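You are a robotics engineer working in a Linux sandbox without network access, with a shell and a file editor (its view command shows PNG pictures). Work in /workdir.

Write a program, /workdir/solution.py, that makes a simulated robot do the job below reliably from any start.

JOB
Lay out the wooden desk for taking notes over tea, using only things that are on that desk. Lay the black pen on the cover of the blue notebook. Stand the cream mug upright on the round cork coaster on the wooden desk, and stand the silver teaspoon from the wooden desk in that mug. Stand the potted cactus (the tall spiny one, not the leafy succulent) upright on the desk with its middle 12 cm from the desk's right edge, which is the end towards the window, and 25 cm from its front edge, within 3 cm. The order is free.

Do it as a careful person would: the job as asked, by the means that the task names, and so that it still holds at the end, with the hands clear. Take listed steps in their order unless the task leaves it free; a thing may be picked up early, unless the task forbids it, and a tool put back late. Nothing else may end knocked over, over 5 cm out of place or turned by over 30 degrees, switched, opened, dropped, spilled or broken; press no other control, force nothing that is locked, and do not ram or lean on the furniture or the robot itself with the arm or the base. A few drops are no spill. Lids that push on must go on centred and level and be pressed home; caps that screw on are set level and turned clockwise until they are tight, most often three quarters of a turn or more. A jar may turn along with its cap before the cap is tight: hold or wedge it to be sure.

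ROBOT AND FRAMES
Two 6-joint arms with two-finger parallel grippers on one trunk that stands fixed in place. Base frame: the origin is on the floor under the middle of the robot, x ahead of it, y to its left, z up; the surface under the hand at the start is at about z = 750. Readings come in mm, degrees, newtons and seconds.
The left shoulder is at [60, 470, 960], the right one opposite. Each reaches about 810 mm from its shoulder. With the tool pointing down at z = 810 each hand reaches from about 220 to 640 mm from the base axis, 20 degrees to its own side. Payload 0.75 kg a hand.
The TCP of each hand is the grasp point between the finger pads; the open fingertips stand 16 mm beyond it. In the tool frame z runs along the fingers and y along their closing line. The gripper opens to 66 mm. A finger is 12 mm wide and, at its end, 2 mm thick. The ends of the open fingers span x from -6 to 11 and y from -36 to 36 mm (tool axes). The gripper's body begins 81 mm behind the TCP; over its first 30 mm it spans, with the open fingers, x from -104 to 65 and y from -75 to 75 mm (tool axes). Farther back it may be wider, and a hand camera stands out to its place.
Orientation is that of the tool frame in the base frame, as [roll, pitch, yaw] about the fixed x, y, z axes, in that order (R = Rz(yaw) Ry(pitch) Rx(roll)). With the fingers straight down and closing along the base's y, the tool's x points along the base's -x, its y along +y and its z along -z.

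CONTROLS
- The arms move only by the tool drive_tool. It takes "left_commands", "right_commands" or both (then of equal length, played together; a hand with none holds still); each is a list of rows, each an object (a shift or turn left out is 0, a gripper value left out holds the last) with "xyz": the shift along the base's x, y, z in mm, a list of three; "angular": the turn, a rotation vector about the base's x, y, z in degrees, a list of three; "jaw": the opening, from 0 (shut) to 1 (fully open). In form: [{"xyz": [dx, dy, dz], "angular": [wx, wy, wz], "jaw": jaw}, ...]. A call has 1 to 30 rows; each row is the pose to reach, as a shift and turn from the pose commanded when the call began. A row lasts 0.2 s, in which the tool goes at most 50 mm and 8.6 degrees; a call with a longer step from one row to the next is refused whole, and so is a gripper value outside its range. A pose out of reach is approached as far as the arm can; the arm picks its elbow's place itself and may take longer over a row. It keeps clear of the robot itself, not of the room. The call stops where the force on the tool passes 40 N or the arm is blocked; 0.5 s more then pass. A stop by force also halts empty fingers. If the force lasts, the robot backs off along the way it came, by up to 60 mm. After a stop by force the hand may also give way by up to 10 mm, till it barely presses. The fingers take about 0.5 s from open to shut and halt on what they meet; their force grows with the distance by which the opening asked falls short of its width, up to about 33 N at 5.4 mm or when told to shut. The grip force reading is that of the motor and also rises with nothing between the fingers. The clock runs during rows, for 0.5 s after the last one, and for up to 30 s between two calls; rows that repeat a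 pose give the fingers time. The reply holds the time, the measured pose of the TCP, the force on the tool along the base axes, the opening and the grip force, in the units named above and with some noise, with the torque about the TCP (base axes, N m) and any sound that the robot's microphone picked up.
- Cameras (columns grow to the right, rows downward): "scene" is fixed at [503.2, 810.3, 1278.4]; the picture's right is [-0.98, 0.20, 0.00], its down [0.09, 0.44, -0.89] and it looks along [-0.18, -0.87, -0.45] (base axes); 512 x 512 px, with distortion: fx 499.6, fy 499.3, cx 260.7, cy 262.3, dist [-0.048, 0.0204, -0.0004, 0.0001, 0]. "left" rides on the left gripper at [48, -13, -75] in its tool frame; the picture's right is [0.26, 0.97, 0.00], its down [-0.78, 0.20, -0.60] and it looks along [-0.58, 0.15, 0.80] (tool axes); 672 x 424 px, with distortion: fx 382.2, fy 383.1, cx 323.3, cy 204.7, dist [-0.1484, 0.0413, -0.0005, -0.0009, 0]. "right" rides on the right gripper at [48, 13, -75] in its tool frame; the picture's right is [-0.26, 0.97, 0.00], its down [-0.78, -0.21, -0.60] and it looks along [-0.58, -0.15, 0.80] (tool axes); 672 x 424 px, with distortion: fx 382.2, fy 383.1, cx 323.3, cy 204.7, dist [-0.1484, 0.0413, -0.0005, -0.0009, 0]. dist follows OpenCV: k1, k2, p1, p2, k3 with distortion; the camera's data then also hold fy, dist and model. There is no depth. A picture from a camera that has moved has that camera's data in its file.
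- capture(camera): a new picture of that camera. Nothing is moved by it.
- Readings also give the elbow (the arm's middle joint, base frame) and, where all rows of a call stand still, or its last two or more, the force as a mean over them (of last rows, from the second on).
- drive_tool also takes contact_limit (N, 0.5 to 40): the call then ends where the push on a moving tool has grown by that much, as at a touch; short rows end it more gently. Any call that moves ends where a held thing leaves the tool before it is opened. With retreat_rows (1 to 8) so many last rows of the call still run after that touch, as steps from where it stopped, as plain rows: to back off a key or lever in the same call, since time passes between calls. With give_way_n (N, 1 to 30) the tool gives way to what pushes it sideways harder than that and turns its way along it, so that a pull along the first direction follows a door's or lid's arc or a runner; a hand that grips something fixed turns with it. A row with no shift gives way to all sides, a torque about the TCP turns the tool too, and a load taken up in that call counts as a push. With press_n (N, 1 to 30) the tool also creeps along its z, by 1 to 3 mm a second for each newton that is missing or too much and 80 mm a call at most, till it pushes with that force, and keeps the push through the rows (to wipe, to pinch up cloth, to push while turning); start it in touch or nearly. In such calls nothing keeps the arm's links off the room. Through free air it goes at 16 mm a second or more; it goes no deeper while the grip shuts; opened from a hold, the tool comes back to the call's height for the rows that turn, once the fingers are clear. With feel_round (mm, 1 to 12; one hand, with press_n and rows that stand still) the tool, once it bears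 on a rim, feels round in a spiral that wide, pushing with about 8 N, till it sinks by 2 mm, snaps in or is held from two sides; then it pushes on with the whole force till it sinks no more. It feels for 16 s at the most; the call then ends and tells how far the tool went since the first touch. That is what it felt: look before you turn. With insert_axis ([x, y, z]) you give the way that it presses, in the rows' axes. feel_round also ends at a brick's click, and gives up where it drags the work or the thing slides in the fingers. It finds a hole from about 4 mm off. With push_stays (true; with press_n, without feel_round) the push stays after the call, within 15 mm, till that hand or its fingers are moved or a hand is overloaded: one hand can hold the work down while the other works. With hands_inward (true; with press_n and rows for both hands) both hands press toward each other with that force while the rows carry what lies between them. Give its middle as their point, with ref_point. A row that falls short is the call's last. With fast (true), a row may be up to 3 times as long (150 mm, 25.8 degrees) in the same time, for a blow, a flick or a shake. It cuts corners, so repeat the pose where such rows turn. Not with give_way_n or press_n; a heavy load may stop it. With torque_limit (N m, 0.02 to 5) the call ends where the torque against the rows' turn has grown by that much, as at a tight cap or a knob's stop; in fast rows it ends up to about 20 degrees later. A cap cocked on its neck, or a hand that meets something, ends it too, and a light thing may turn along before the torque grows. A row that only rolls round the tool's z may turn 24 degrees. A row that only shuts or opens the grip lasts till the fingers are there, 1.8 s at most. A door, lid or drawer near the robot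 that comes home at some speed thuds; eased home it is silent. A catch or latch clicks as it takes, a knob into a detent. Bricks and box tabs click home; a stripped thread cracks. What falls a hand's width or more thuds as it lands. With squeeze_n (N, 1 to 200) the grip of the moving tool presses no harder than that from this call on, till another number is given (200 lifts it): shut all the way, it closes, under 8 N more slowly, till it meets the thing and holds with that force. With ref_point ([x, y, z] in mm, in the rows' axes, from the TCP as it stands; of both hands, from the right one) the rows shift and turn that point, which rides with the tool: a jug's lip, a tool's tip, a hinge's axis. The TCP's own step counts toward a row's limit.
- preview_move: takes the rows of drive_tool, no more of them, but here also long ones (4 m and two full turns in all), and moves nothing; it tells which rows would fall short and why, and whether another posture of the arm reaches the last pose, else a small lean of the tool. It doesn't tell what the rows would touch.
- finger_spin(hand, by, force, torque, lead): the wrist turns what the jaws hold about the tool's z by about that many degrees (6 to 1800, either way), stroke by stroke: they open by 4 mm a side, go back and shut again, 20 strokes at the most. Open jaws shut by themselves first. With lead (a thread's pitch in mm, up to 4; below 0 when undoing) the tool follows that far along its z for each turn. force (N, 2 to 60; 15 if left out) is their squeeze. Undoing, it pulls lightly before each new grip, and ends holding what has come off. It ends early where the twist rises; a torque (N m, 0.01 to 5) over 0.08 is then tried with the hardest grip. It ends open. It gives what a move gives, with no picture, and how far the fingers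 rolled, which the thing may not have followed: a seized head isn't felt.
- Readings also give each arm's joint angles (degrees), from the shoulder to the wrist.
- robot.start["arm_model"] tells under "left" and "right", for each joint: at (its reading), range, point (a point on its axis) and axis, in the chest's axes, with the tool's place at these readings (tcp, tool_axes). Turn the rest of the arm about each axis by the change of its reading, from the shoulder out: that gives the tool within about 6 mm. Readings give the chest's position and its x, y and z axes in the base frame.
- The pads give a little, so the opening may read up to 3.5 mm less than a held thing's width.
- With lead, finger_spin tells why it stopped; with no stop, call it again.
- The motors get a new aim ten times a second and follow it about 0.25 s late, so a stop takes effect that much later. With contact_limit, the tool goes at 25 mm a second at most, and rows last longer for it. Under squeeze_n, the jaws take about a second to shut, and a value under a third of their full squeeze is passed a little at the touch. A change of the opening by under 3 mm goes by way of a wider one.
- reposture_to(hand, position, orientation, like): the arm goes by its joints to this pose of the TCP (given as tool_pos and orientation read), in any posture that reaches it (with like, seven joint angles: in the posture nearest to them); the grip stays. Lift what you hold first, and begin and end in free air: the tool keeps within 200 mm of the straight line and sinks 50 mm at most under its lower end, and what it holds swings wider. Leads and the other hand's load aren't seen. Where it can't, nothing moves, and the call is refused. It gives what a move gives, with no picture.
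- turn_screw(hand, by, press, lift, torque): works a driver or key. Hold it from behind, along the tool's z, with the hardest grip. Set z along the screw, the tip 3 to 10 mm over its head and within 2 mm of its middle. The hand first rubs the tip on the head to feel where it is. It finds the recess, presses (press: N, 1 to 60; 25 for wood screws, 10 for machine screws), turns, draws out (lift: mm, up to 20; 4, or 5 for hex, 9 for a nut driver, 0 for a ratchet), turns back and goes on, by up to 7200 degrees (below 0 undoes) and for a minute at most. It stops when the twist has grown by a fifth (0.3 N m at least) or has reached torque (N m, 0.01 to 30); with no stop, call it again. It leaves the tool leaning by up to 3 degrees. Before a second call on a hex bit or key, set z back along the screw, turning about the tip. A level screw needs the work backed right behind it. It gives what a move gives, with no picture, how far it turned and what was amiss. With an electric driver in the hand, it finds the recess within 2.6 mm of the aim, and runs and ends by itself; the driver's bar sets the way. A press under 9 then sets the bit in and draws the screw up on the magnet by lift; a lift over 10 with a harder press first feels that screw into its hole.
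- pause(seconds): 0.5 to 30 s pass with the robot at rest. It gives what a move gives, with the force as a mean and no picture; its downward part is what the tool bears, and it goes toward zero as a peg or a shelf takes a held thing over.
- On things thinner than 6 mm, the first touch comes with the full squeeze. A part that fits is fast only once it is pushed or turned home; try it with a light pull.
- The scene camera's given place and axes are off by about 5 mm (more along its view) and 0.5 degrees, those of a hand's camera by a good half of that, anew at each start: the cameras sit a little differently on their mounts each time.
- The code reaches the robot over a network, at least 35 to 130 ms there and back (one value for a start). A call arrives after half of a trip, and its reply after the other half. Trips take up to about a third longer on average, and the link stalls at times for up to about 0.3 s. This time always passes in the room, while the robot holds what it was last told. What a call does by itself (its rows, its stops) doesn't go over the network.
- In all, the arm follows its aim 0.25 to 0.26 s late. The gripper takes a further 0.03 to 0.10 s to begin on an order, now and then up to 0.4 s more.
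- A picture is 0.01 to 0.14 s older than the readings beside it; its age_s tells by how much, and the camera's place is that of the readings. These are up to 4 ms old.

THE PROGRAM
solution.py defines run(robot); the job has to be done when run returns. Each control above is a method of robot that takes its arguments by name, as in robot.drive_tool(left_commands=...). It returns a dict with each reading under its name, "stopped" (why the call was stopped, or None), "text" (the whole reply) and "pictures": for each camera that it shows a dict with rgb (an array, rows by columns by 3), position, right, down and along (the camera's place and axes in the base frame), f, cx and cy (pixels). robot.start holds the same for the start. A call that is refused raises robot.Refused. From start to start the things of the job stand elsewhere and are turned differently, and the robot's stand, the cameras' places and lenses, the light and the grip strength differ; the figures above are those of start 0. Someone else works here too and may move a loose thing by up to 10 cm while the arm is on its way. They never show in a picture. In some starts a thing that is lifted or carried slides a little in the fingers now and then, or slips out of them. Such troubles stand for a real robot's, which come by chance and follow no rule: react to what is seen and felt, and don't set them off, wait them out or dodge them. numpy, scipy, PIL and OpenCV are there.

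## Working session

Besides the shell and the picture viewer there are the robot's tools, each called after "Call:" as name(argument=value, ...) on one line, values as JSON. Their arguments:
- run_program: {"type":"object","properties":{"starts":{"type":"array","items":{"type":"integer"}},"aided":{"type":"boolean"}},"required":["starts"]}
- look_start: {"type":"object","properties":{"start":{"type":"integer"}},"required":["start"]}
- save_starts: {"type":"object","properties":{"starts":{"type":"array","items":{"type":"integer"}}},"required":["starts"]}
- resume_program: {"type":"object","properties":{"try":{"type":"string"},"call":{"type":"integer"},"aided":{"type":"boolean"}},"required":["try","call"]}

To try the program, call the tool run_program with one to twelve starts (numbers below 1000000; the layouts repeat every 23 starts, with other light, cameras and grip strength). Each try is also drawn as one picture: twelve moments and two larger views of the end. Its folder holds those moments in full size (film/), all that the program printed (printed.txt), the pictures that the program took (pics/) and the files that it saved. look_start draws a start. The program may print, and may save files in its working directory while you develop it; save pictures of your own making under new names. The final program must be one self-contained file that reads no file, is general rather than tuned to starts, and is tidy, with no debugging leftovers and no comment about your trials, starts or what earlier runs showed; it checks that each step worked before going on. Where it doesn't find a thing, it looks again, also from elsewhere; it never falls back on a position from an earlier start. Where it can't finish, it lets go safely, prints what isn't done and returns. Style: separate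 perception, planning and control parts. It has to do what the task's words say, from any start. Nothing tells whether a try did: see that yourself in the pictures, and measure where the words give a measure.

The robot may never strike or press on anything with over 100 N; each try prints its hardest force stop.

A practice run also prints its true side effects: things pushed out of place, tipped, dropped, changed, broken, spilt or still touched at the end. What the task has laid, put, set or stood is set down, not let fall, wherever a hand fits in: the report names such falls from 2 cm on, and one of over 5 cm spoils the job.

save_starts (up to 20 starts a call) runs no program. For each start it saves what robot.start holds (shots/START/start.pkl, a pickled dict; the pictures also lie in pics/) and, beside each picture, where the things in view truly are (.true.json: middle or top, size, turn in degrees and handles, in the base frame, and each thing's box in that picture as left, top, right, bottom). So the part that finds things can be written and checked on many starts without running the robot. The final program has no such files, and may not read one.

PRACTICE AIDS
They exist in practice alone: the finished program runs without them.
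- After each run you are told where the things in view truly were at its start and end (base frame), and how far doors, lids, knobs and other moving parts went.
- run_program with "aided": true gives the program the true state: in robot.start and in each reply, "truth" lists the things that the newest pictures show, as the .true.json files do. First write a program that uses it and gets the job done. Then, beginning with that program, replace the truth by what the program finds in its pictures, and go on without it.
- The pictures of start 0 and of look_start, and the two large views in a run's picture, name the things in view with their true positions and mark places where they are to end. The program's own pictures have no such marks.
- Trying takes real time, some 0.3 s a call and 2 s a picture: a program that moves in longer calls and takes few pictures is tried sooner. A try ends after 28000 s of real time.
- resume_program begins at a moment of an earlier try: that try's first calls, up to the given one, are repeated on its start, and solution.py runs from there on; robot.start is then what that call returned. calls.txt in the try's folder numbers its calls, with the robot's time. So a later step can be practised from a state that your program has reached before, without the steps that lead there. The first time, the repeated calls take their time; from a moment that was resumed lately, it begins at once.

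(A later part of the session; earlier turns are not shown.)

```bash
cd /workdir && cat src/p3_things.py
```

```text
# ======================================================================================================
# Perception: the things on the desk
# ======================================================================================================

class Part:
    """A convex piece of a thing: points of its hull in the thing's frame, and its colour."""

    def __init__(self, colour, points, is_round=False, crisp=True, telling=True, fringe=0.0):
        self.colour, self.points = colour, np.array(points, float)
        self.is_round, self.crisp, self.telling, self.fringe = is_round, crisp, telling, fringe


def lathe(colour, profile, **traits):
    return Part(colour, np.vstack([ring(radius, z, 40) for radius, z in profile]), is_round=True, **traits)


def block(colour, low, high):
    return Part(colour, box_corners(low, high))


def strip(colour, stations, **traits):
    """A piece that is symmetric about the xz plane, given as (x, half width, z)."""
    return Part(colour, [(x, side * half, z) for x, half, z in stations for side in (-1, 1)], **traits)


MUG_RADIUS, MUG_WALL, MUG_FLOOR, MUG_HEIGHT = 39.0, 4.0, 7.0, 95.0
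SPOON_TIP = np.array([70.0, 0.0, 9.0])
MUG_HANDLE_LINE = np.array([(44 + 28 * np.cos(a), 0, 52 + 28 * np.sin(a)) for a in rad(np.arange(-75, 76, 15))])
COASTER_HEIGHT, NOTEBOOK_HEIGHT = 6.0, 13.0
SHAPES = {
    "mug": [lathe("pale", [(34, 0), (38, 6), (MUG_RADIUS, 20), (MUG_RADIUS, MUG_HEIGHT)]),
            strip("pale", [(39, 6, 19), (62, 6, 24), (77, 6, 44), (77, 6, 62), (62, 6, 81), (39, 6, 85)],
                  crisp=False, telling=False)],
    "cactus": [lathe("pale", [(22, 0), (29.5, 57)]),
               lathe("green", [(15, 57), (16, 105), (9, 123)], crisp=False, fringe=5)],
    "notebook": [block("blue", (-75, -105, 10), (77, 105, NOTEBOOK_HEIGHT))],
    "coaster": [lathe("cork", [(49.5, 3), (49.5, COASTER_HEIGHT)])],
    "pen": [Part("grey", [(x, y, 5 + z) for radius, at in ((3, -70), (5, -58), (5, 58), (3, 70))
                          for y, z, x in ring(radius, at, 12)])],
    "spoon": [strip("grey", [(50 + 20 * np.cos(a), 14.5 * np.sin(a), 9) for a in np.linspace(0, np.pi, 11)]),
              strip("grey", [(-70, 2, 2), (-65, 4.5, 2), (-50, 4.5, 3), (-20, 2.8, 7), (20, 1.8, 13)])],
}
THIN = ("pen", "spoon")
CACTUS_ON_ITS_SIDE = frame(turn(1, rad(82.5)), (0, 0, 22))
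YAWS = {"notebook": rad(np.arange(0, 180, 5)), "pen": rad(np.arange(0, 180, 4)), "spoon": rad(np.arange(0, 360, 4))}


class Thing:
    """A thing at a pose, with how well the pictures bear that out (support) and how much of it they show (seen)."""

    def __init__(self, name, pose, parts=None, support=0.0, seen=0.0):
        self.name, self.pose, self.parts = name, pose, parts or SHAPES[name]
        self.support, self.seen, self.score = support, seen, 0.0

    @property
    def place(self):
        return self.pose[:3, 3]

    @property
    def is_upright(self):
        return self.pose[2, 2] > 0.97

    def hulls(self):
        return [transform(self.pose, part.points) for part in self.parts]


def colour_evidence(shades, colour):
    """How much each pixel looks like a colour, from 0 to 1."""
    bright, red, yellow = np.moveaxis(shades, -1, 0)
    if colour == "shiny":
        return np.ones_like(bright)
    if colour == "wood":
        return ramp(red, 0.14, 0.27) * ramp(yellow, 0.1, 0.3)
    if colour == "cork":
        return ramp(red, 0.04, 0.1) * ramp(red, 0.29, 0.2) * ramp(yellow - red, 0.03, 0.11) * ramp(bright, 3.2, 4.4)
    if colour == "blue":
        return ramp(yellow, -0.08, -0.22) * ramp(bright, 3.3, 3.9)
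    if colour == "green":
        return ramp(yellow - red, 0.2, 0.36) * ramp(red, -0.05, -0.16) * ramp(yellow, -0.06, 0.04)
    if colour == "pale":
        return ramp(red, 0.17, 0.1) * ramp(red, -0.2, -0.12) * ramp(yellow - red, 0.0, 0.1) * ramp(bright, 2.6, 4.4)
    return ramp(red, 0.25, 0.08) * ramp(yellow, -0.35, -0.12)


class Sight:
    """A view made ready for finding things in it, with the known things that stand in the way left out."""

    def __init__(self, view, cast=0.0):
        self.view, self.shades, self.clear = view, view.shades() - np.float32(cast), view.without(())

    def leave_out(self, things):
        self.clear = self.view.without(things)

    def shows(self, pixels):
        return self.view.sample(self.clear, pixels) > 250

    def evidence(self, pixels, colour):
        return colour_evidence(self.view.sample(self.shades, pixels), colour)


def mosaic(sights, colour, grid, z):
    """Mean evidence of a colour on a level grid, and the number of views of each cell."""
    total, count = np.zeros(grid.shape, np.float32), np.zeros(grid.shape, np.float32)
    for sight in sights:
        shown = sight.view.from_above(sight.clear, grid, z) > 250
        total += shown * colour_evidence(sight.view.from_above(sight.shades, grid, z), colour)
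        count += shown
    return total / np.maximum(count, 1), count


def footprint_kernels(points, step):
    """Filters for the inside of a footprint and for the bands on its two sides."""
    half = int((np.abs(points[:, :2]).max() + 14) / step) + 1
    inside = np.zeros((2 * half + 1,) * 2, np.uint8)
    hull = cv2.convexHull(np.round((points[:, 1::-1] * 0.92 / step + half) * 16).astype(np.int32))
    cv2.fillConvexPoly(inside, hull, 1, shift=4)
    away = cv2.distanceTransform(1 - inside, cv2.DIST_L2, 5) * step
    band = (away > 2.5) & (away < 12)
    across = np.linalg.eigh(np.cov(points[:, :2].T))[1][:, 0]
    side = np.tensordot(across, np.indices(inside.shape) - half, 1) > 0
    return [(kernel / kernel.sum()).astype(np.float32) for kernel in (inside, band & side, band & ~side)]


def likely_poses(name, sights, grid, allowed, rests, count):
    """The places where the thing's colours fill its footprint and stop at its border, best first."""
    mosaics, best, best_rest = {}, np.zeros(grid.shape), np.zeros(grid.shape, int)
    for index, rest in enumerate(rests):
        scores = []
        for part in SHAPES[name]:
            points = transform(rest, part.points)
            low, high = points[:, 2].min(), points[:, 2].max()
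            kernels = footprint_kernels(points, grid.step)
            for share in () if not part.telling else (0.15, 0.7) if high - low > 30 else (0.5,):
                key = part.colour, round(low + share * (high - low))
                if key not in mosaics:
                    mean, views = mosaic(sights, part.colour, grid, key[1])
                    weight = views / (views + 0.2)
                    mosaics[key] = cv2.merge([mean * weight, weight])
                inside, *bands = [cv2.filter2D(mosaics[key], -1, k, borderType=cv2.BORDER_CONSTANT) for k in kernels]
                around = [(band[..., 0] + 0.01) / (band[..., 1] + 0.03) for band in bands]
                around = np.maximum(*around) if part.colour == "grey" else 0.35 * (around[0] + around[1])
                scores.append(np.maximum(inside[..., 0] - inside[..., 1] * around, 1e-3))
        score = np.exp(np.mean(np.log(scores), 0))
        best_rest[score > best] = index
        best = np.maximum(best, score)
    places = grid.places()
    best = best * allowed(places)
    poses = []
    while len(poses) < count and best.max() > 0.05:
        cell = np.unravel_index(best.argmax(), grid.shape)
        poses.append((best[cell], shifted(rests[best_rest[cell]], np.append(places[cell], 0))))
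        best[norm(places - places[cell]) < 22] = 0
    return poses


def outline(thing, view, spacing=4.0):
    """Points along the thing's silhouette in a view, with their outward directions in the picture."""
    hulls = thing.hulls()
    flats = [view.project(hull).astype(np.float32) for hull in hulls]
    if min(flat.min() for flat in flats) < -5000:
        return np.zeros((0, 3)), np.zeros((0, 2))
    loops = [cv2.convexHull(flat, returnPoints=False).ravel() for flat in flats]
    points, normals = [], []
    for index, part in enumerate(thing.parts):
        if not part.crisp:
            continue
        corners = hulls[index][np.append(loops[index], loops[index][0])]
        length = np.r_[0, np.cumsum(norm(np.diff(corners, axis=0)))]
        along = np.arange(0, length[-1], spacing)
        here, ahead = [np.stack([np.interp(along + d, length, c) for c in corners.T], -1) for d in (0, 0.2)]
        pixels = view.project(here)
        tangent = unit(view.project(ahead) - pixels)
        free = np.ones(len(here), bool)
        for other in set(range(len(hulls))) - {index}:
            polygon = flats[other][loops[other]]
            free &= [cv2.pointPolygonTest(polygon, (float(u), float(v)), True) < -2 for u, v in pixels]
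        points.append(here[free])
        normals.append(tangent[free][:, ::-1] * [1, -1])
    return np.vstack(points), np.vstack(normals)


EDGE_OFFSETS = np.arange(-14, 14.01, 0.25)
LEVER = 70.0


def nudged(pose, pivot, move):
    """A pose after a move: three shifts along a pivot's axes and three turns about them, as mm at the lever's end."""
    return pivot @ frame(Rotation.from_rotvec(move[3:] / LEVER).as_matrix(), move[:3]) @ inverse(pivot) @ pose


def edge_profiles(thing, sight, pivot):
    """Edge strength across each shown point of the outline, and how a move takes the point across it."""
    view = sight.view
    points, normals = outline(thing, view)
    total, pixels = len(points), view.project(points)
    shown = sight.shows(pixels + 3 * normals) & sight.shows(pixels - 3 * normals) if total else np.zeros(0, bool)
    if shown.sum() < 6:
        return None
    points, normals, pixels = points[shown], normals[shown], pixels[shown]
    scale = view.lens[0, 0] / ((points - view.eye) @ view.pose[:3, 2])
    across = pixels[:, None] + EDGE_OFFSETS[:, None] * (scale[:, None] * normals)[:, None]
    reach = (np.maximum(1.6, 0.7 * scale)[:, None] * normals)[:, None]
    inner, outer = across - reach, across + reach
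    jump = norm((view.sample(sight.shades, inner) - view.sample(sight.shades, outer)) / [0.4, 0.09, 0.2])
    colour = thing.parts[0].colour
    fits = np.maximum(sight.evidence(inner, colour), sight.evidence(inner - 2.5 * normals[:, None], colour))
    strength = jump ** 2 / (1 + jump ** 2) * (0.25 + 0.75 * fits) * sight.shows(outer) * sight.shows(inner)
    axes = list(pivot[:3, :3].T)
    motions = axes + [np.cross(axis, points - pivot[:3, 3]) / LEVER for axis in axes]
    slopes = np.stack([np.sum((view.project(points + m) - pixels) * normals, 1) / scale for m in motions], -1)
    return strength, slopes, np.sqrt(np.minimum(scale, 2.5)), len(points) / total


class Edges:
    """The edges that the pictures show round a thing's outline."""

    def __init__(self, thing, sights, pivot):
        profiles = [p for p in (edge_profiles(thing, sight, pivot) for sight in sights) if p]
        self.seen = sum(p[3] for p in profiles)
        if profiles:
            self.strength, self.slopes, self.weights = [np.concatenate([p[k] for p in profiles]) for k in range(3)]

    def support(self, moves):
        """How well the outline lies on edges after each of some small moves."""
        if not self.seen:
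            return np.zeros(len(moves))
        columns = np.clip(np.round((moves @ self.slopes.T - EDGE_OFFSETS[0]) * 4).astype(int), 0, len(EDGE_OFFSETS) - 1)
        return self.strength[np.arange(len(self.strength)), columns] @ self.weights / self.weights.sum()


def fit_outline(thing, sights):
    """Shifts and turns a resting thing till its outline lies on edges in the pictures."""
    turns = not thing.parts[0].is_round or not thing.is_upright
    for span in (9.0, 3.0, 1.2):
        pivot, steps = frame(origin=thing.place), np.linspace(-span, span, 13)
        edges = Edges(thing, sights, pivot)
        moves = np.stack(combinations(steps, steps, [0], [0], [0], steps[::2] / 2 if turns else [0]), -1)
        support = edges.support(moves)
        best = moves[np.argmax(support - 1e-3 * norm(moves))]
        thing = Thing(thing.name, nudged(thing.pose, pivot, best), thing.parts, support.max(), edges.seen)
    return thing


PLAY_IN_GRIP = np.array([6.0, 2.0, 6.0, 3.5, 6.0, 3.5])


def fit_in_grip(thing, tool, sights):
    """Shifts and turns a held thing, as far as the fingers let it, till its outline lies on edges."""
    random, done = np.random.default_rng(0), np.zeros(6)
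    for narrowing in (1.0, 0.4):
        edges, best, spread = Edges(thing, sights, tool), np.zeros(6), np.diag(PLAY_IN_GRIP * narrowing) ** 2
        for _ in range(5):
            moves = random.multivariate_normal(best, spread, 700)
            merit = edges.support(moves) - 0.008 * norm((done + moves) / PLAY_IN_GRIP) ** 2
            elite = moves[np.argsort(-merit)[:35]]
            best, spread = elite.mean(0), 1.3 * np.cov(elite.T) + 0.01 * np.eye(6)
        done += best
        thing = Thing(thing.name, nudged(thing.pose, tool, best), thing.parts, edges.support(best[None])[0], edges.seen)
    return thing


def find_in_grip(thing, tool, sights):
    """How a thing hangs in the fingers, in which it may have slid down and swung round."""
    pinch = tool @ frame(origin=(3, 0, 12 if thing.name in THIN else 0))
    parts = [Part("shiny", part.points) for part in thing.parts] if thing.name == "spoon" else thing.parts
    unmoved = fit_in_grip(Thing(thing.name, thing.pose, parts), pinch, sights)
    unmoved.score, fits = unmoved.support * min(unmoved.seen / 0.5, 1), [unmoved]
    for swing, slide in zip(*combinations(rad(np.arange(-60, 61, 6 if thing.name in THIN else 12)), (0, 14))):
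        pose = shifted(nudged(thing.pose, pinch, np.array([0, 0, 0, 0, swing * LEVER, 0])), -slide * UP)
        fit = fit_in_grip(Thing(thing.name, pose, parts), pinch, sights)
        fit.score = fit.support * min(fit.seen / max(unmoved.seen, 0.7), 1) ** 0.5 - 0.08
        fits.append(fit)
    note("in grip", [(round(f.support, 2), round(f.seen, 2), round(np.degrees(norm(turn_between(f.pose, thing.pose)))), round(norm(f.place - thing.place))) for f in [unmoved] + sorted([f for f in fits if norm(f.place - unmoved.place) + 70 * norm(turn_between(f.pose, unmoved.pose)) > 16], key=lambda f: -f.score)[:2]])
    return max(fits, key=lambda fit: fit.score)


def turn_to_handle(mug, sights, expected_yaw):
    """The upright mug's pose, turned so that its handle lies where the pictures show it."""
    yaws = rad(np.arange(0, 360, 3))
    poses = upright(*mug.place[:2], yaws, mug.place[2])
    line, left, right = [transform(poses, MUG_HANDLE_LINE + [0, y, 0]) for y in (0, 16, -16)]
    votes = np.zeros(len(yaws)) if expected_yaw is None else 0.5 * np.cos(yaws - expected_yaw)
    for sight in sights:
        view = sight.view
        pixels = view.project(line)
        shown = sight.shows(pixels) & (view.sample(view.cover(mug.hulls()[0], 3).astype(np.uint8), pixels) == 0)
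        beside = np.minimum(sight.evidence(view.project(left), "pale"), sight.evidence(view.project(right), "pale"))
        votes += np.sum(shown * (sight.evidence(pixels, "pale") - np.maximum(beside, 0.3)), 1)
    return poses[np.argmax(votes + np.roll(votes, 1) + np.roll(votes, -1))]


def candidates(name, sights, grid, allowed, z=DESK_Z, expected=None):
    """Matches for a thing that rests at height z within a grid, best first."""
    poses = likely_poses(name, sights, grid, allowed, upright(0, 0, YAWS.get(name, np.zeros(1)), z), 3)
    if name == "cactus":
        poses += likely_poses(name, sights, grid, allowed, upright(0, 0, rad(np.arange(0, 360, 10)), z) @ CACTUS_ON_ITS_SIDE, 2)
    if expected is not None:
        poses.append((0.25, expected))
    found = []
    for likeness, pose in poses:
        thing = fit_outline(Thing(name, pose, [part for part in SHAPES[name] if part.telling]), sights)
        if name == "mug":
            thing.pose = turn_to_handle(thing, sights, None if expected is None else yaw_of(expected))
        thing.parts, thing.score = SHAPES[name], thing.support * np.sqrt(likeness) * min(thing.seen / 0.6, 1)
        thing.score *= 1 if thing.is_upright else 0.8
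        found.append(thing)
    return sorted(found, key=lambda thing: -thing.score)


def spoon_poses_in(mug, headings, leans, tip_offsets, tip_height):
    """Poses of the spoon with its bowl down in the mug, the bowl's tip off the middle toward heading."""
    axes = turn(2, headings) @ turn(1, np.pi / 2 - leans)
    tips = mug.place + turn(2, headings)[..., 0] * tip_offsets[:, None] + tip_height * UP
    return frame(axes, tips) @ frame(origin=-SPOON_TIP)


def stands_out(middle, left, right, contrast):
    """How much shades differ in the same way from those on both sides, from 0 to 1."""
    ridge = np.sum((middle - left) * (middle - right) / np.square(contrast), -1).clip(0) ** 2
    return ridge / (1 + ridge)


def rim_breaks(centre, sight):
    """For each second degree round the mug's rim, how much it looks crossed by something."""
    pixels = sight.view.project(centre + [ring(MUG_RADIUS - inset, 0, 180) for inset in (1, 2, 3)])
    shades, shown = sight.view.sample(sight.shades, pixels).mean(0), sight.shows(pixels[1])
    return np.where(shown, stands_out(shades, np.roll(shades, 6, 0), np.roll(shades, -6, 0), (0.15, 0.05, 0.07)), 0.3)


def find_spoon_in(mug, sights):
    """The spoon as it would lean in the mug, where a thin line best shows in the opening, across the rim and beyond."""
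    heading, swerve, lean = combinations(rad(np.arange(0, 360, 2)), rad(np.arange(-36, 37, 6)), rad(np.arange(18, 43, 3)))
    rim, along = mug.place + MUG_HEIGHT * UP, np.arange(-32, 56, 3)
    poses = frame(turn(2, heading + swerve) @ turn(1, np.pi / 2 - lean), rim - 32 * turn(2, heading)[..., 0])
    line, beside = transform(poses, np.outer(along, (1, 0, 0))), np.interp(along, (-15, 30), (6.5, 4.2))[:, None]
    total, count, breaks = 0.0, 0.0, []
    for sight in sights:
        view = sight.view
        across = beside * unit(np.cross(poses[:, None, :3, 0], line - view.eye))
        points = np.array([line, line - across, line + across])
        pixels = view.project(points)
        at_rim = (points + (view.eye - points) * (rim[2] - points[..., 2:]) / (view.eye[2] - points[..., 2:]) - rim)[..., :2]
        inside, beyond = (norm(at_rim) < MUG_RADIUS - 6).all(0), (norm(at_rim) > MUG_RADIUS + 1).all(0) & (along < 0)
        zones, shades = sight.shows(pixels).all(0) & [inside, beyond], view.sample(sight.shades, pixels)
        total += np.sum(zones * [stands_out(*shades, (0.16, 0.07, 0.12)), stands_out(*shades, (0.4, 0.1, 0.2))], -1)
        count += zones.sum(-1)
        crossing = at_rim[0, np.arange(len(line)), np.argmin(np.abs(norm(at_rim[0]) - MUG_RADIUS + 2)[:, along < 3], 1)]
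        breaks.append(rim_breaks(rim, sight)[np.round(np.degrees(np.arctan2(*crossing.T[::-1])) / 2).astype(int)])
    votes = np.cbrt(np.prod(total / (count + 3), 0) * np.mean(breaks, 0))
    return Thing("spoon", poses[np.argmax(votes)] @ frame(origin=(36, 0, -5)), support=votes.max())
```

```bash
cd /workdir && cat src/p4_room.py
```

```text
# ======================================================================================================
# Perception: the desk and what else stands on it
# ======================================================================================================

DESK_GRID = Grid((-60, -760), (940, 640), 2.0)
WOOD_SHADES = np.array([4.12, 0.3, 0.44])


class Desk:
    """The desk top: a frame at its front right corner, x along the right edge and y along the front edge."""

    DEPTH = 720.0

    def __init__(self, pose, edges_seen):
        self.pose, self.edges_seen = pose, edges_seen

    def local(self, places):
        return (np.asarray(places)[..., :2] - self.pose[:2, 3]) @ self.pose[:2, :2]

    def holds(self, places, margin=0.0):
        local = self.local(places)
        return (local > margin).all(-1) & (local[..., 0] < self.DEPTH - margin)

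    def point(self, from_front, from_right):
        return transform(self.pose, [[from_front, from_right, 0]])[0]


def desk_surface(grains):
    """Points at which several views agree on the grain, which lie on the desk, and the direction across the grain."""
    total, squares = sum(g.texture for g in grains), sum(g.texture ** 2 for g in grains)
    count = sum(g.mask.astype(np.float32) for g in grains)
    agreement = blur((total ** 2 - squares) / np.maximum(count * (count - 1), 1), 5)
    agreed = cv2.morphologyEx(np.uint8(agreement > 0.3), cv2.MORPH_OPEN, np.ones((25, 25), np.uint8)) > 0
    slopes = np.stack([slope[agreed] for slope in np.gradient(total)])
    across = np.linalg.eigh(slopes @ slopes.T)[1][:, 1]
    return Calibration.GRID.place(np.argwhere(agreed)), np.arctan2(*(across * np.sign(across[0]))[::-1])


def colour_cast(views, points):
    """By how much one camera's views show these points of the desk off the usual shades of its wood."""
    points, shades = np.c_[points, np.full(len(points), DESK_Z)], [np.tile(WOOD_SHADES, (50, 1))]
    for sight in map(Sight, views):
        pixels = sight.view.project(points)
        shades.append(sight.view.sample(sight.shades, pixels)[sight.shows(pixels)])
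    return (np.median(np.vstack(shades), 0) - WOOD_SHADES) * (1, 0.85, 0.4)


def edge_step(sights, pose, axis, offsets):
    """How sharply the wood ends at lines that lie at offsets along one axis of a frame, and how much of each is seen."""
    along = np.arange(0, 700, 4.0)
    local = np.zeros((len(offsets), len(along), 3))
    local[..., axis], local[..., 1 - axis] = offsets[:, None], along
    total, count = np.zeros(local.shape[:2]), np.zeros(local.shape[:2])
    for sight in sights:
        over_desk = (sight.view.eye - pose[:3, 3]) @ pose[:3, axis] > offsets[:, None] - 20
        inner, outer = [sight.view.project(transform(pose, local) + d * pose[:3, axis]) for d in (4, -4)]
        jump = sight.view.sample(sight.shades, inner) - sight.view.sample(sight.shades, outer)
        shown = sight.shows(inner) & sight.shows(outer) & over_desk
        total += shown * np.clip(jump @ [-0.15, 1, 0.5], -0.25, 0.25)
        count += shown
    seen = np.sum(count > 0, 1)
    return np.sum(total / np.maximum(count, 1), 1) / (seen + 12), seen * 4.0


def find_desk(grains, sights):
    """Finds the front and right edges as the lines, just outside the grain that was seen, at which the wood ends."""
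    points, rough_yaw = desk_surface(grains)
    fits = []
    for yaw in rough_yaw + rad(np.arange(-3, 3.1, 0.4)):
        axes = turn(2, yaw)[:2, :2]
        pose = upright(*axes @ np.percentile(points[::20] @ axes, 0.2, axis=0), yaw)
        edges = []
        for axis in (0, 1):
            offsets = np.arange(-130, 16, 2.0)
            steps = np.convolve(edge_step(sights, pose, axis, offsets)[0], [0.3, 0.4, 0.3], "same")
            edges.append((steps.max(), offsets[steps.argmax()] if steps.max() > 0.05 else 0.0))
        (front, x), (right, y) = edges
        fits.append((front + right, pose @ frame(origin=(x, y, 0)), (front, right)))
    _, pose, steps = max(fits, key=lambda fit: fit[0])
    note("desk", pose[:2, 3], np.degrees(yaw_of(pose)), steps)
    beyond = [edge_step(sights, pose, axis, np.array([-28.0]))[1][0] for axis in (0, 1)]
    return Desk(pose, [step > 0.05 and length > 80 for step, length in zip(steps, beyond)])


def screen_layers(sight):
    """Three images of a view: where a screen is lit, where none is, and the pattern on the screen."""
    glow = ramp(sight.shades[..., 1], -0.12, -0.25) * ramp(sight.shades[..., 0], 4.2, 4.6) * ramp(sight.shades[..., 2], 0, -0.06)
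    lit = cv2.morphologyEx(np.uint8(glow > 0.5), cv2.MORPH_OPEN, np.ones((5, 5), np.uint8))
    lit, clear = cv2.morphologyEx(lit, cv2.MORPH_CLOSE, np.ones((31, 31), np.uint8)) > 0, sight.view.clear > 0
    lit, unlit = np.float32(lit & clear), np.float32(~lit & clear)

    def smooth(image, sigma):
        return blur(image * lit, sigma) / (blur(lit, sigma) + 1e-4)

    pattern = smooth(sight.shades[..., 0], 3) - smooth(sight.shades[..., 0], 16)
    return cv2.merge([lit, unlit, lit * pattern / np.sqrt(smooth(pattern ** 2, 20) + 1e-3)])


class ScreenPlane:
    """What the views show on an upright plane, which is the yz plane of a pose."""

    STEP, HALF_LENGTH, LOW, HIGH = 8.0, 720, 110, 350

    def __init__(self, layers, pose):
        self.pose, self.along = pose, np.arange(-self.HALF_LENGTH, self.HALF_LENGTH, self.STEP)
        origin, shape = transform(pose, [(0, -self.HALF_LENGTH, self.LOW)])[0], (int((self.HIGH - self.LOW) / self.STEP), len(self.along))
        flats = [view.on_plane(image, origin, self.STEP * UP, self.STEP * pose[:3, 1], shape)
                 for view, image in layers if (origin - view.eye) @ pose[:3, 0] > 40]
        flats = np.array(flats + [np.zeros(shape + (3,), np.float32)])
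        self.lit, self.unlit, pattern = np.moveaxis(flats.sum(0), -1, 0)
        self.pairs = np.sum(self.lit * (self.lit - 1 + 2 * self.unlit), 0)
        self.agreed = np.sum(pattern ** 2 - np.sum(flats[..., 2] ** 2, 0), 0)
        self.agreement = self.agreed.sum() / (self.pairs.sum() + 800)

    def middle(self):
        return np.average(self.along, weights=np.maximum(self.agreed, 1e-6))

    def ends(self):
        """How far the screen may go to each side: up to where the views show that it does not."""
        dark = self.along[self.unlit.sum(0) > 3 * self.lit.sum(0) + 8]
        return dark[dark < self.middle()].max(initial=-self.HALF_LENGTH), dark[dark > self.middle()].min(initial=self.HALF_LENGTH)


def find_monitor(sights, desk):
    """The monitor, as a slab on the upright plane on which the views agree best about the screen's picture."""
    layers = [(sight.view, screen_layers(sight)) for sight in sights]
    layers = [(view, image) for view, image in layers if image[..., 0].sum() > 1500]
    pivot = desk.pose @ frame(origin=(250, 400, 0))
    for yaws, offsets in ((np.arange(-76, 77, 4), np.arange(80, 600, 12)), (np.arange(-4, 4.1), np.arange(-12, 13, 3))):
        yaw, offset = combinations(rad(yaws), offsets)
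        planes = (ScreenPlane(layers, pose) for pose in pivot @ frame(turn(2, yaw)) @ upright(offset, 0, z=0))
        best = max(planes, key=lambda plane: plane.agreement)
        pivot = best.pose @ frame(origin=(0, best.middle(), 0))
    note("monitor", len(layers), round(best.agreement, 2), round(best.pairs.sum()), desk.local(transform(best.pose, [(0, e, 0) for e in best.ends()])).round().ravel())
    right, left = best.ends()
    return Thing("monitor", best.pose, [block("blue", (-6, right - 12, 58), (34, left + 12, 385))], best.agreement)


def clutter_distances(sights, desk):
    """For each cell of the desk grid, the distance to the nearest part of the desk that something unknown covers."""
    wood, views = mosaic(sights, "wood", DESK_GRID, DESK_Z)
    covered = np.uint8((wood < 0.03) & (views > 0) & desk.holds(DESK_GRID.places()))
    covered = cv2.morphologyEx(covered, cv2.MORPH_OPEN, np.ones((15, 15), np.uint8))
    return cv2.distanceTransform(1 - covered, cv2.DIST_L2, 5) * DESK_GRID.step


class Scene:
    """What is known of the desk and the things on it; it is kept up to date from pictures."""

    GOOD_SCORE, GOOD_SUPPORT = 0.3, 0.42

    def __init__(self):
        self.desk = self.monitor = self.clutter = None
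        self.things, self.tried_grasps = {}, []

    def fixtures(self):
        return [self.monitor] if self.monitor else []

    def surface_under(self, name, place):
        """Height of what a thing rests on at a place."""
        notebook, coaster = self.things.get("notebook"), self.things.get("coaster")
        if notebook and name != "notebook" and (np.abs(transform(inverse(notebook.pose), [place])[0, :2]) < (77, 105)).all():
            return DESK_Z + NOTEBOOK_HEIGHT
        if coaster and name not in ("coaster", "notebook") and norm((place - coaster.place)[:2]) < 50:
            return DESK_Z + COASTER_HEIGHT
        return DESK_Z

    def spoon_stands(self):
        return "spoon" in self.things and self.things["spoon"].pose[2, 0] < -0.5

    def put(self, thing):
        """Takes note of where a thing is; a spoon that stands in the mug goes along with the mug."""
        if thing.name == "mug" and "mug" in self.things and self.spoon_stands():
            self.things["spoon"] = Thing("spoon", thing.pose @ inverse(self.things["mug"].pose) @ self.things["spoon"].pose)
        self.things[thing.name] = thing

    def _prepare(self, sights, name):
        """Leaves out of the sights whatever could hide the named thing or be taken for it."""
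        others = [thing for other, thing in self.things.items() if other not in (name, "notebook", "coaster")]
        for sight in sights:
            sight.leave_out(others + self.fixtures())

    def _search_desk(self, name, sights):
        self._prepare(sights, name)
        grid = Grid((150, -620), (860, 480), 2.0 if name in THIN else 3.0)
        found = candidates(name, sights, grid, self.desk.holds)
        note("search", name, [(t.place.round(), round(t.score, 2), round(t.support, 2), round(t.seen, 2)) for t in found])
        return [thing for thing in found if thing.score > self.GOOD_SCORE]

    def take_stock(self, sights):
        """Searches the whole desk for the things that are not known."""
        for name in ("mug", "cactus", "notebook", "coaster"):
            if name not in self.things:
                self.things.update({name: thing for thing in self._search_desk(name, sights)[:1]})
        thin = [self._search_desk(name, sights) + [None] for name in THIN if name not in self.things]
        choices = [[thing for thing in choice if thing] for choice in itertools.product(*thin)]
        apart = [c for c in choices if len(c) < 2 or abs(transform(inverse(c[0].pose), [c[1].place])[0, 1]) > 8
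                 or norm(c[0].place - c[1].place) > 70]
        self.things.update({thing.name: thing for thing in max(apart, key=lambda c: sum(thing.score for thing in c))})

    def map_clutter(self, sights):
        for sight in sights:
            sight.leave_out(list(self.things.values()) + self.fixtures())
        self.clutter = clutter_distances(sights, self.desk)

    def relocate(self, name, sights, reach=125):
        """Looks for a thing round its last known place; tells whether it was found."""
        if name != "spoon" or "mug" not in self.things:
            return self._relocate_resting(name, sights, reach)
        if norm((self.things[name].place - self.things["mug"].place)[:2]) < MUG_RADIUS + 20 and self._find_spoon_in_mug(sights):
            return True
        return self._relocate_resting(name, sights, reach)

    def _relocate_resting(self, name, sights, reach):
        last = self.things[name]
        self._prepare(sights, name)
        half = reach + max(np.abs(part.points).max() for part in last.parts) + 15
        grid, z = Grid(last.place[:2] - half, last.place[:2] + half, 2.0), self.surface_under(name, last.place)

        def allowed(places):
            return self.desk.holds(places) & (norm(places - last.place[:2]) < reach)

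        for _ in range(2):
            found = candidates(name, sights, grid, allowed, z, upright(*last.place[:2], yaw_of(last.pose), z))
            note("relocate", name, last.place.round(), [(t.place.round(1), round(t.score, 2), round(t.support, 2), round(t.seen, 2)) for t in found])
            found = [thing for thing in found if thing.score > self.GOOD_SCORE
                     or norm(thing.place - last.place) < 12 and thing.support > self.GOOD_SUPPORT and thing.seen > 0.25]
            if not found:
                return False
            tried, z = z, self.surface_under(name, found[0].place)
            if z == tried:
                break
        self.put(found[0])
        return True

    def _find_spoon_in_mug(self, sights):
        for sight in sights:
            sight.leave_out(self.fixtures())
        spoon = find_spoon_in(self.things["mug"], sights)
        note("standing spoon", spoon.place, spoon.support, spoon.seen)
        if spoon.support > self.GOOD_SUPPORT:
            self.put(spoon)
        return spoon.support > self.GOOD_SUPPORT

    def confirm(self, name, sights):
        """Trims a thing's pose by a close view that shows part of it; tells whether it is still there."""
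        self._prepare(sights, name)
        last = self.things[name]
        fit = fit_outline(last, sights)
        note("confirm", name, fit.place - last.place, np.degrees(yaw_of(fit.pose @ inverse(last.pose))).round(1), round(fit.support, 2), round(fit.seen, 2))
        if name in THIN:
            fit.pose = fit.pose @ frame(origin=((last.place - fit.place) @ fit.pose[:3, 0], 0, 0))
        if fit.support > self.GOOD_SUPPORT:
            self.put(fit)
        return fit.support > self.GOOD_SUPPORT

    def find_held(self, name, tool, sights):
        """Updates the pose of a thing in the fingers; tells whether the pictures show it there."""
        self._prepare(sights, name)
        fit = find_in_grip(self.things[name], tool, sights)
        if fit.score > self.GOOD_SUPPORT:
            self.put(Thing(name, fit.pose))
        return fit.score > self.GOOD_SUPPORT

    def gone_from_place(self, names, sights, in_view=0.6):
        """Those of the things that are not where they were, though the pictures show this much of that place."""
        gone = []
        for name in names:
            if name == "spoon" and self.spoon_stands():
                continue
            self._prepare(sights, name)
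            fit = fit_outline(self.things[name], sights)
            note("still there?", name, in_view, round(fit.support, 2), round(fit.seen, 2), fit.place - self.things[name].place)
            if fit.seen > in_view and fit.support < 0.33:
                gone.append(name)
        return gone
```

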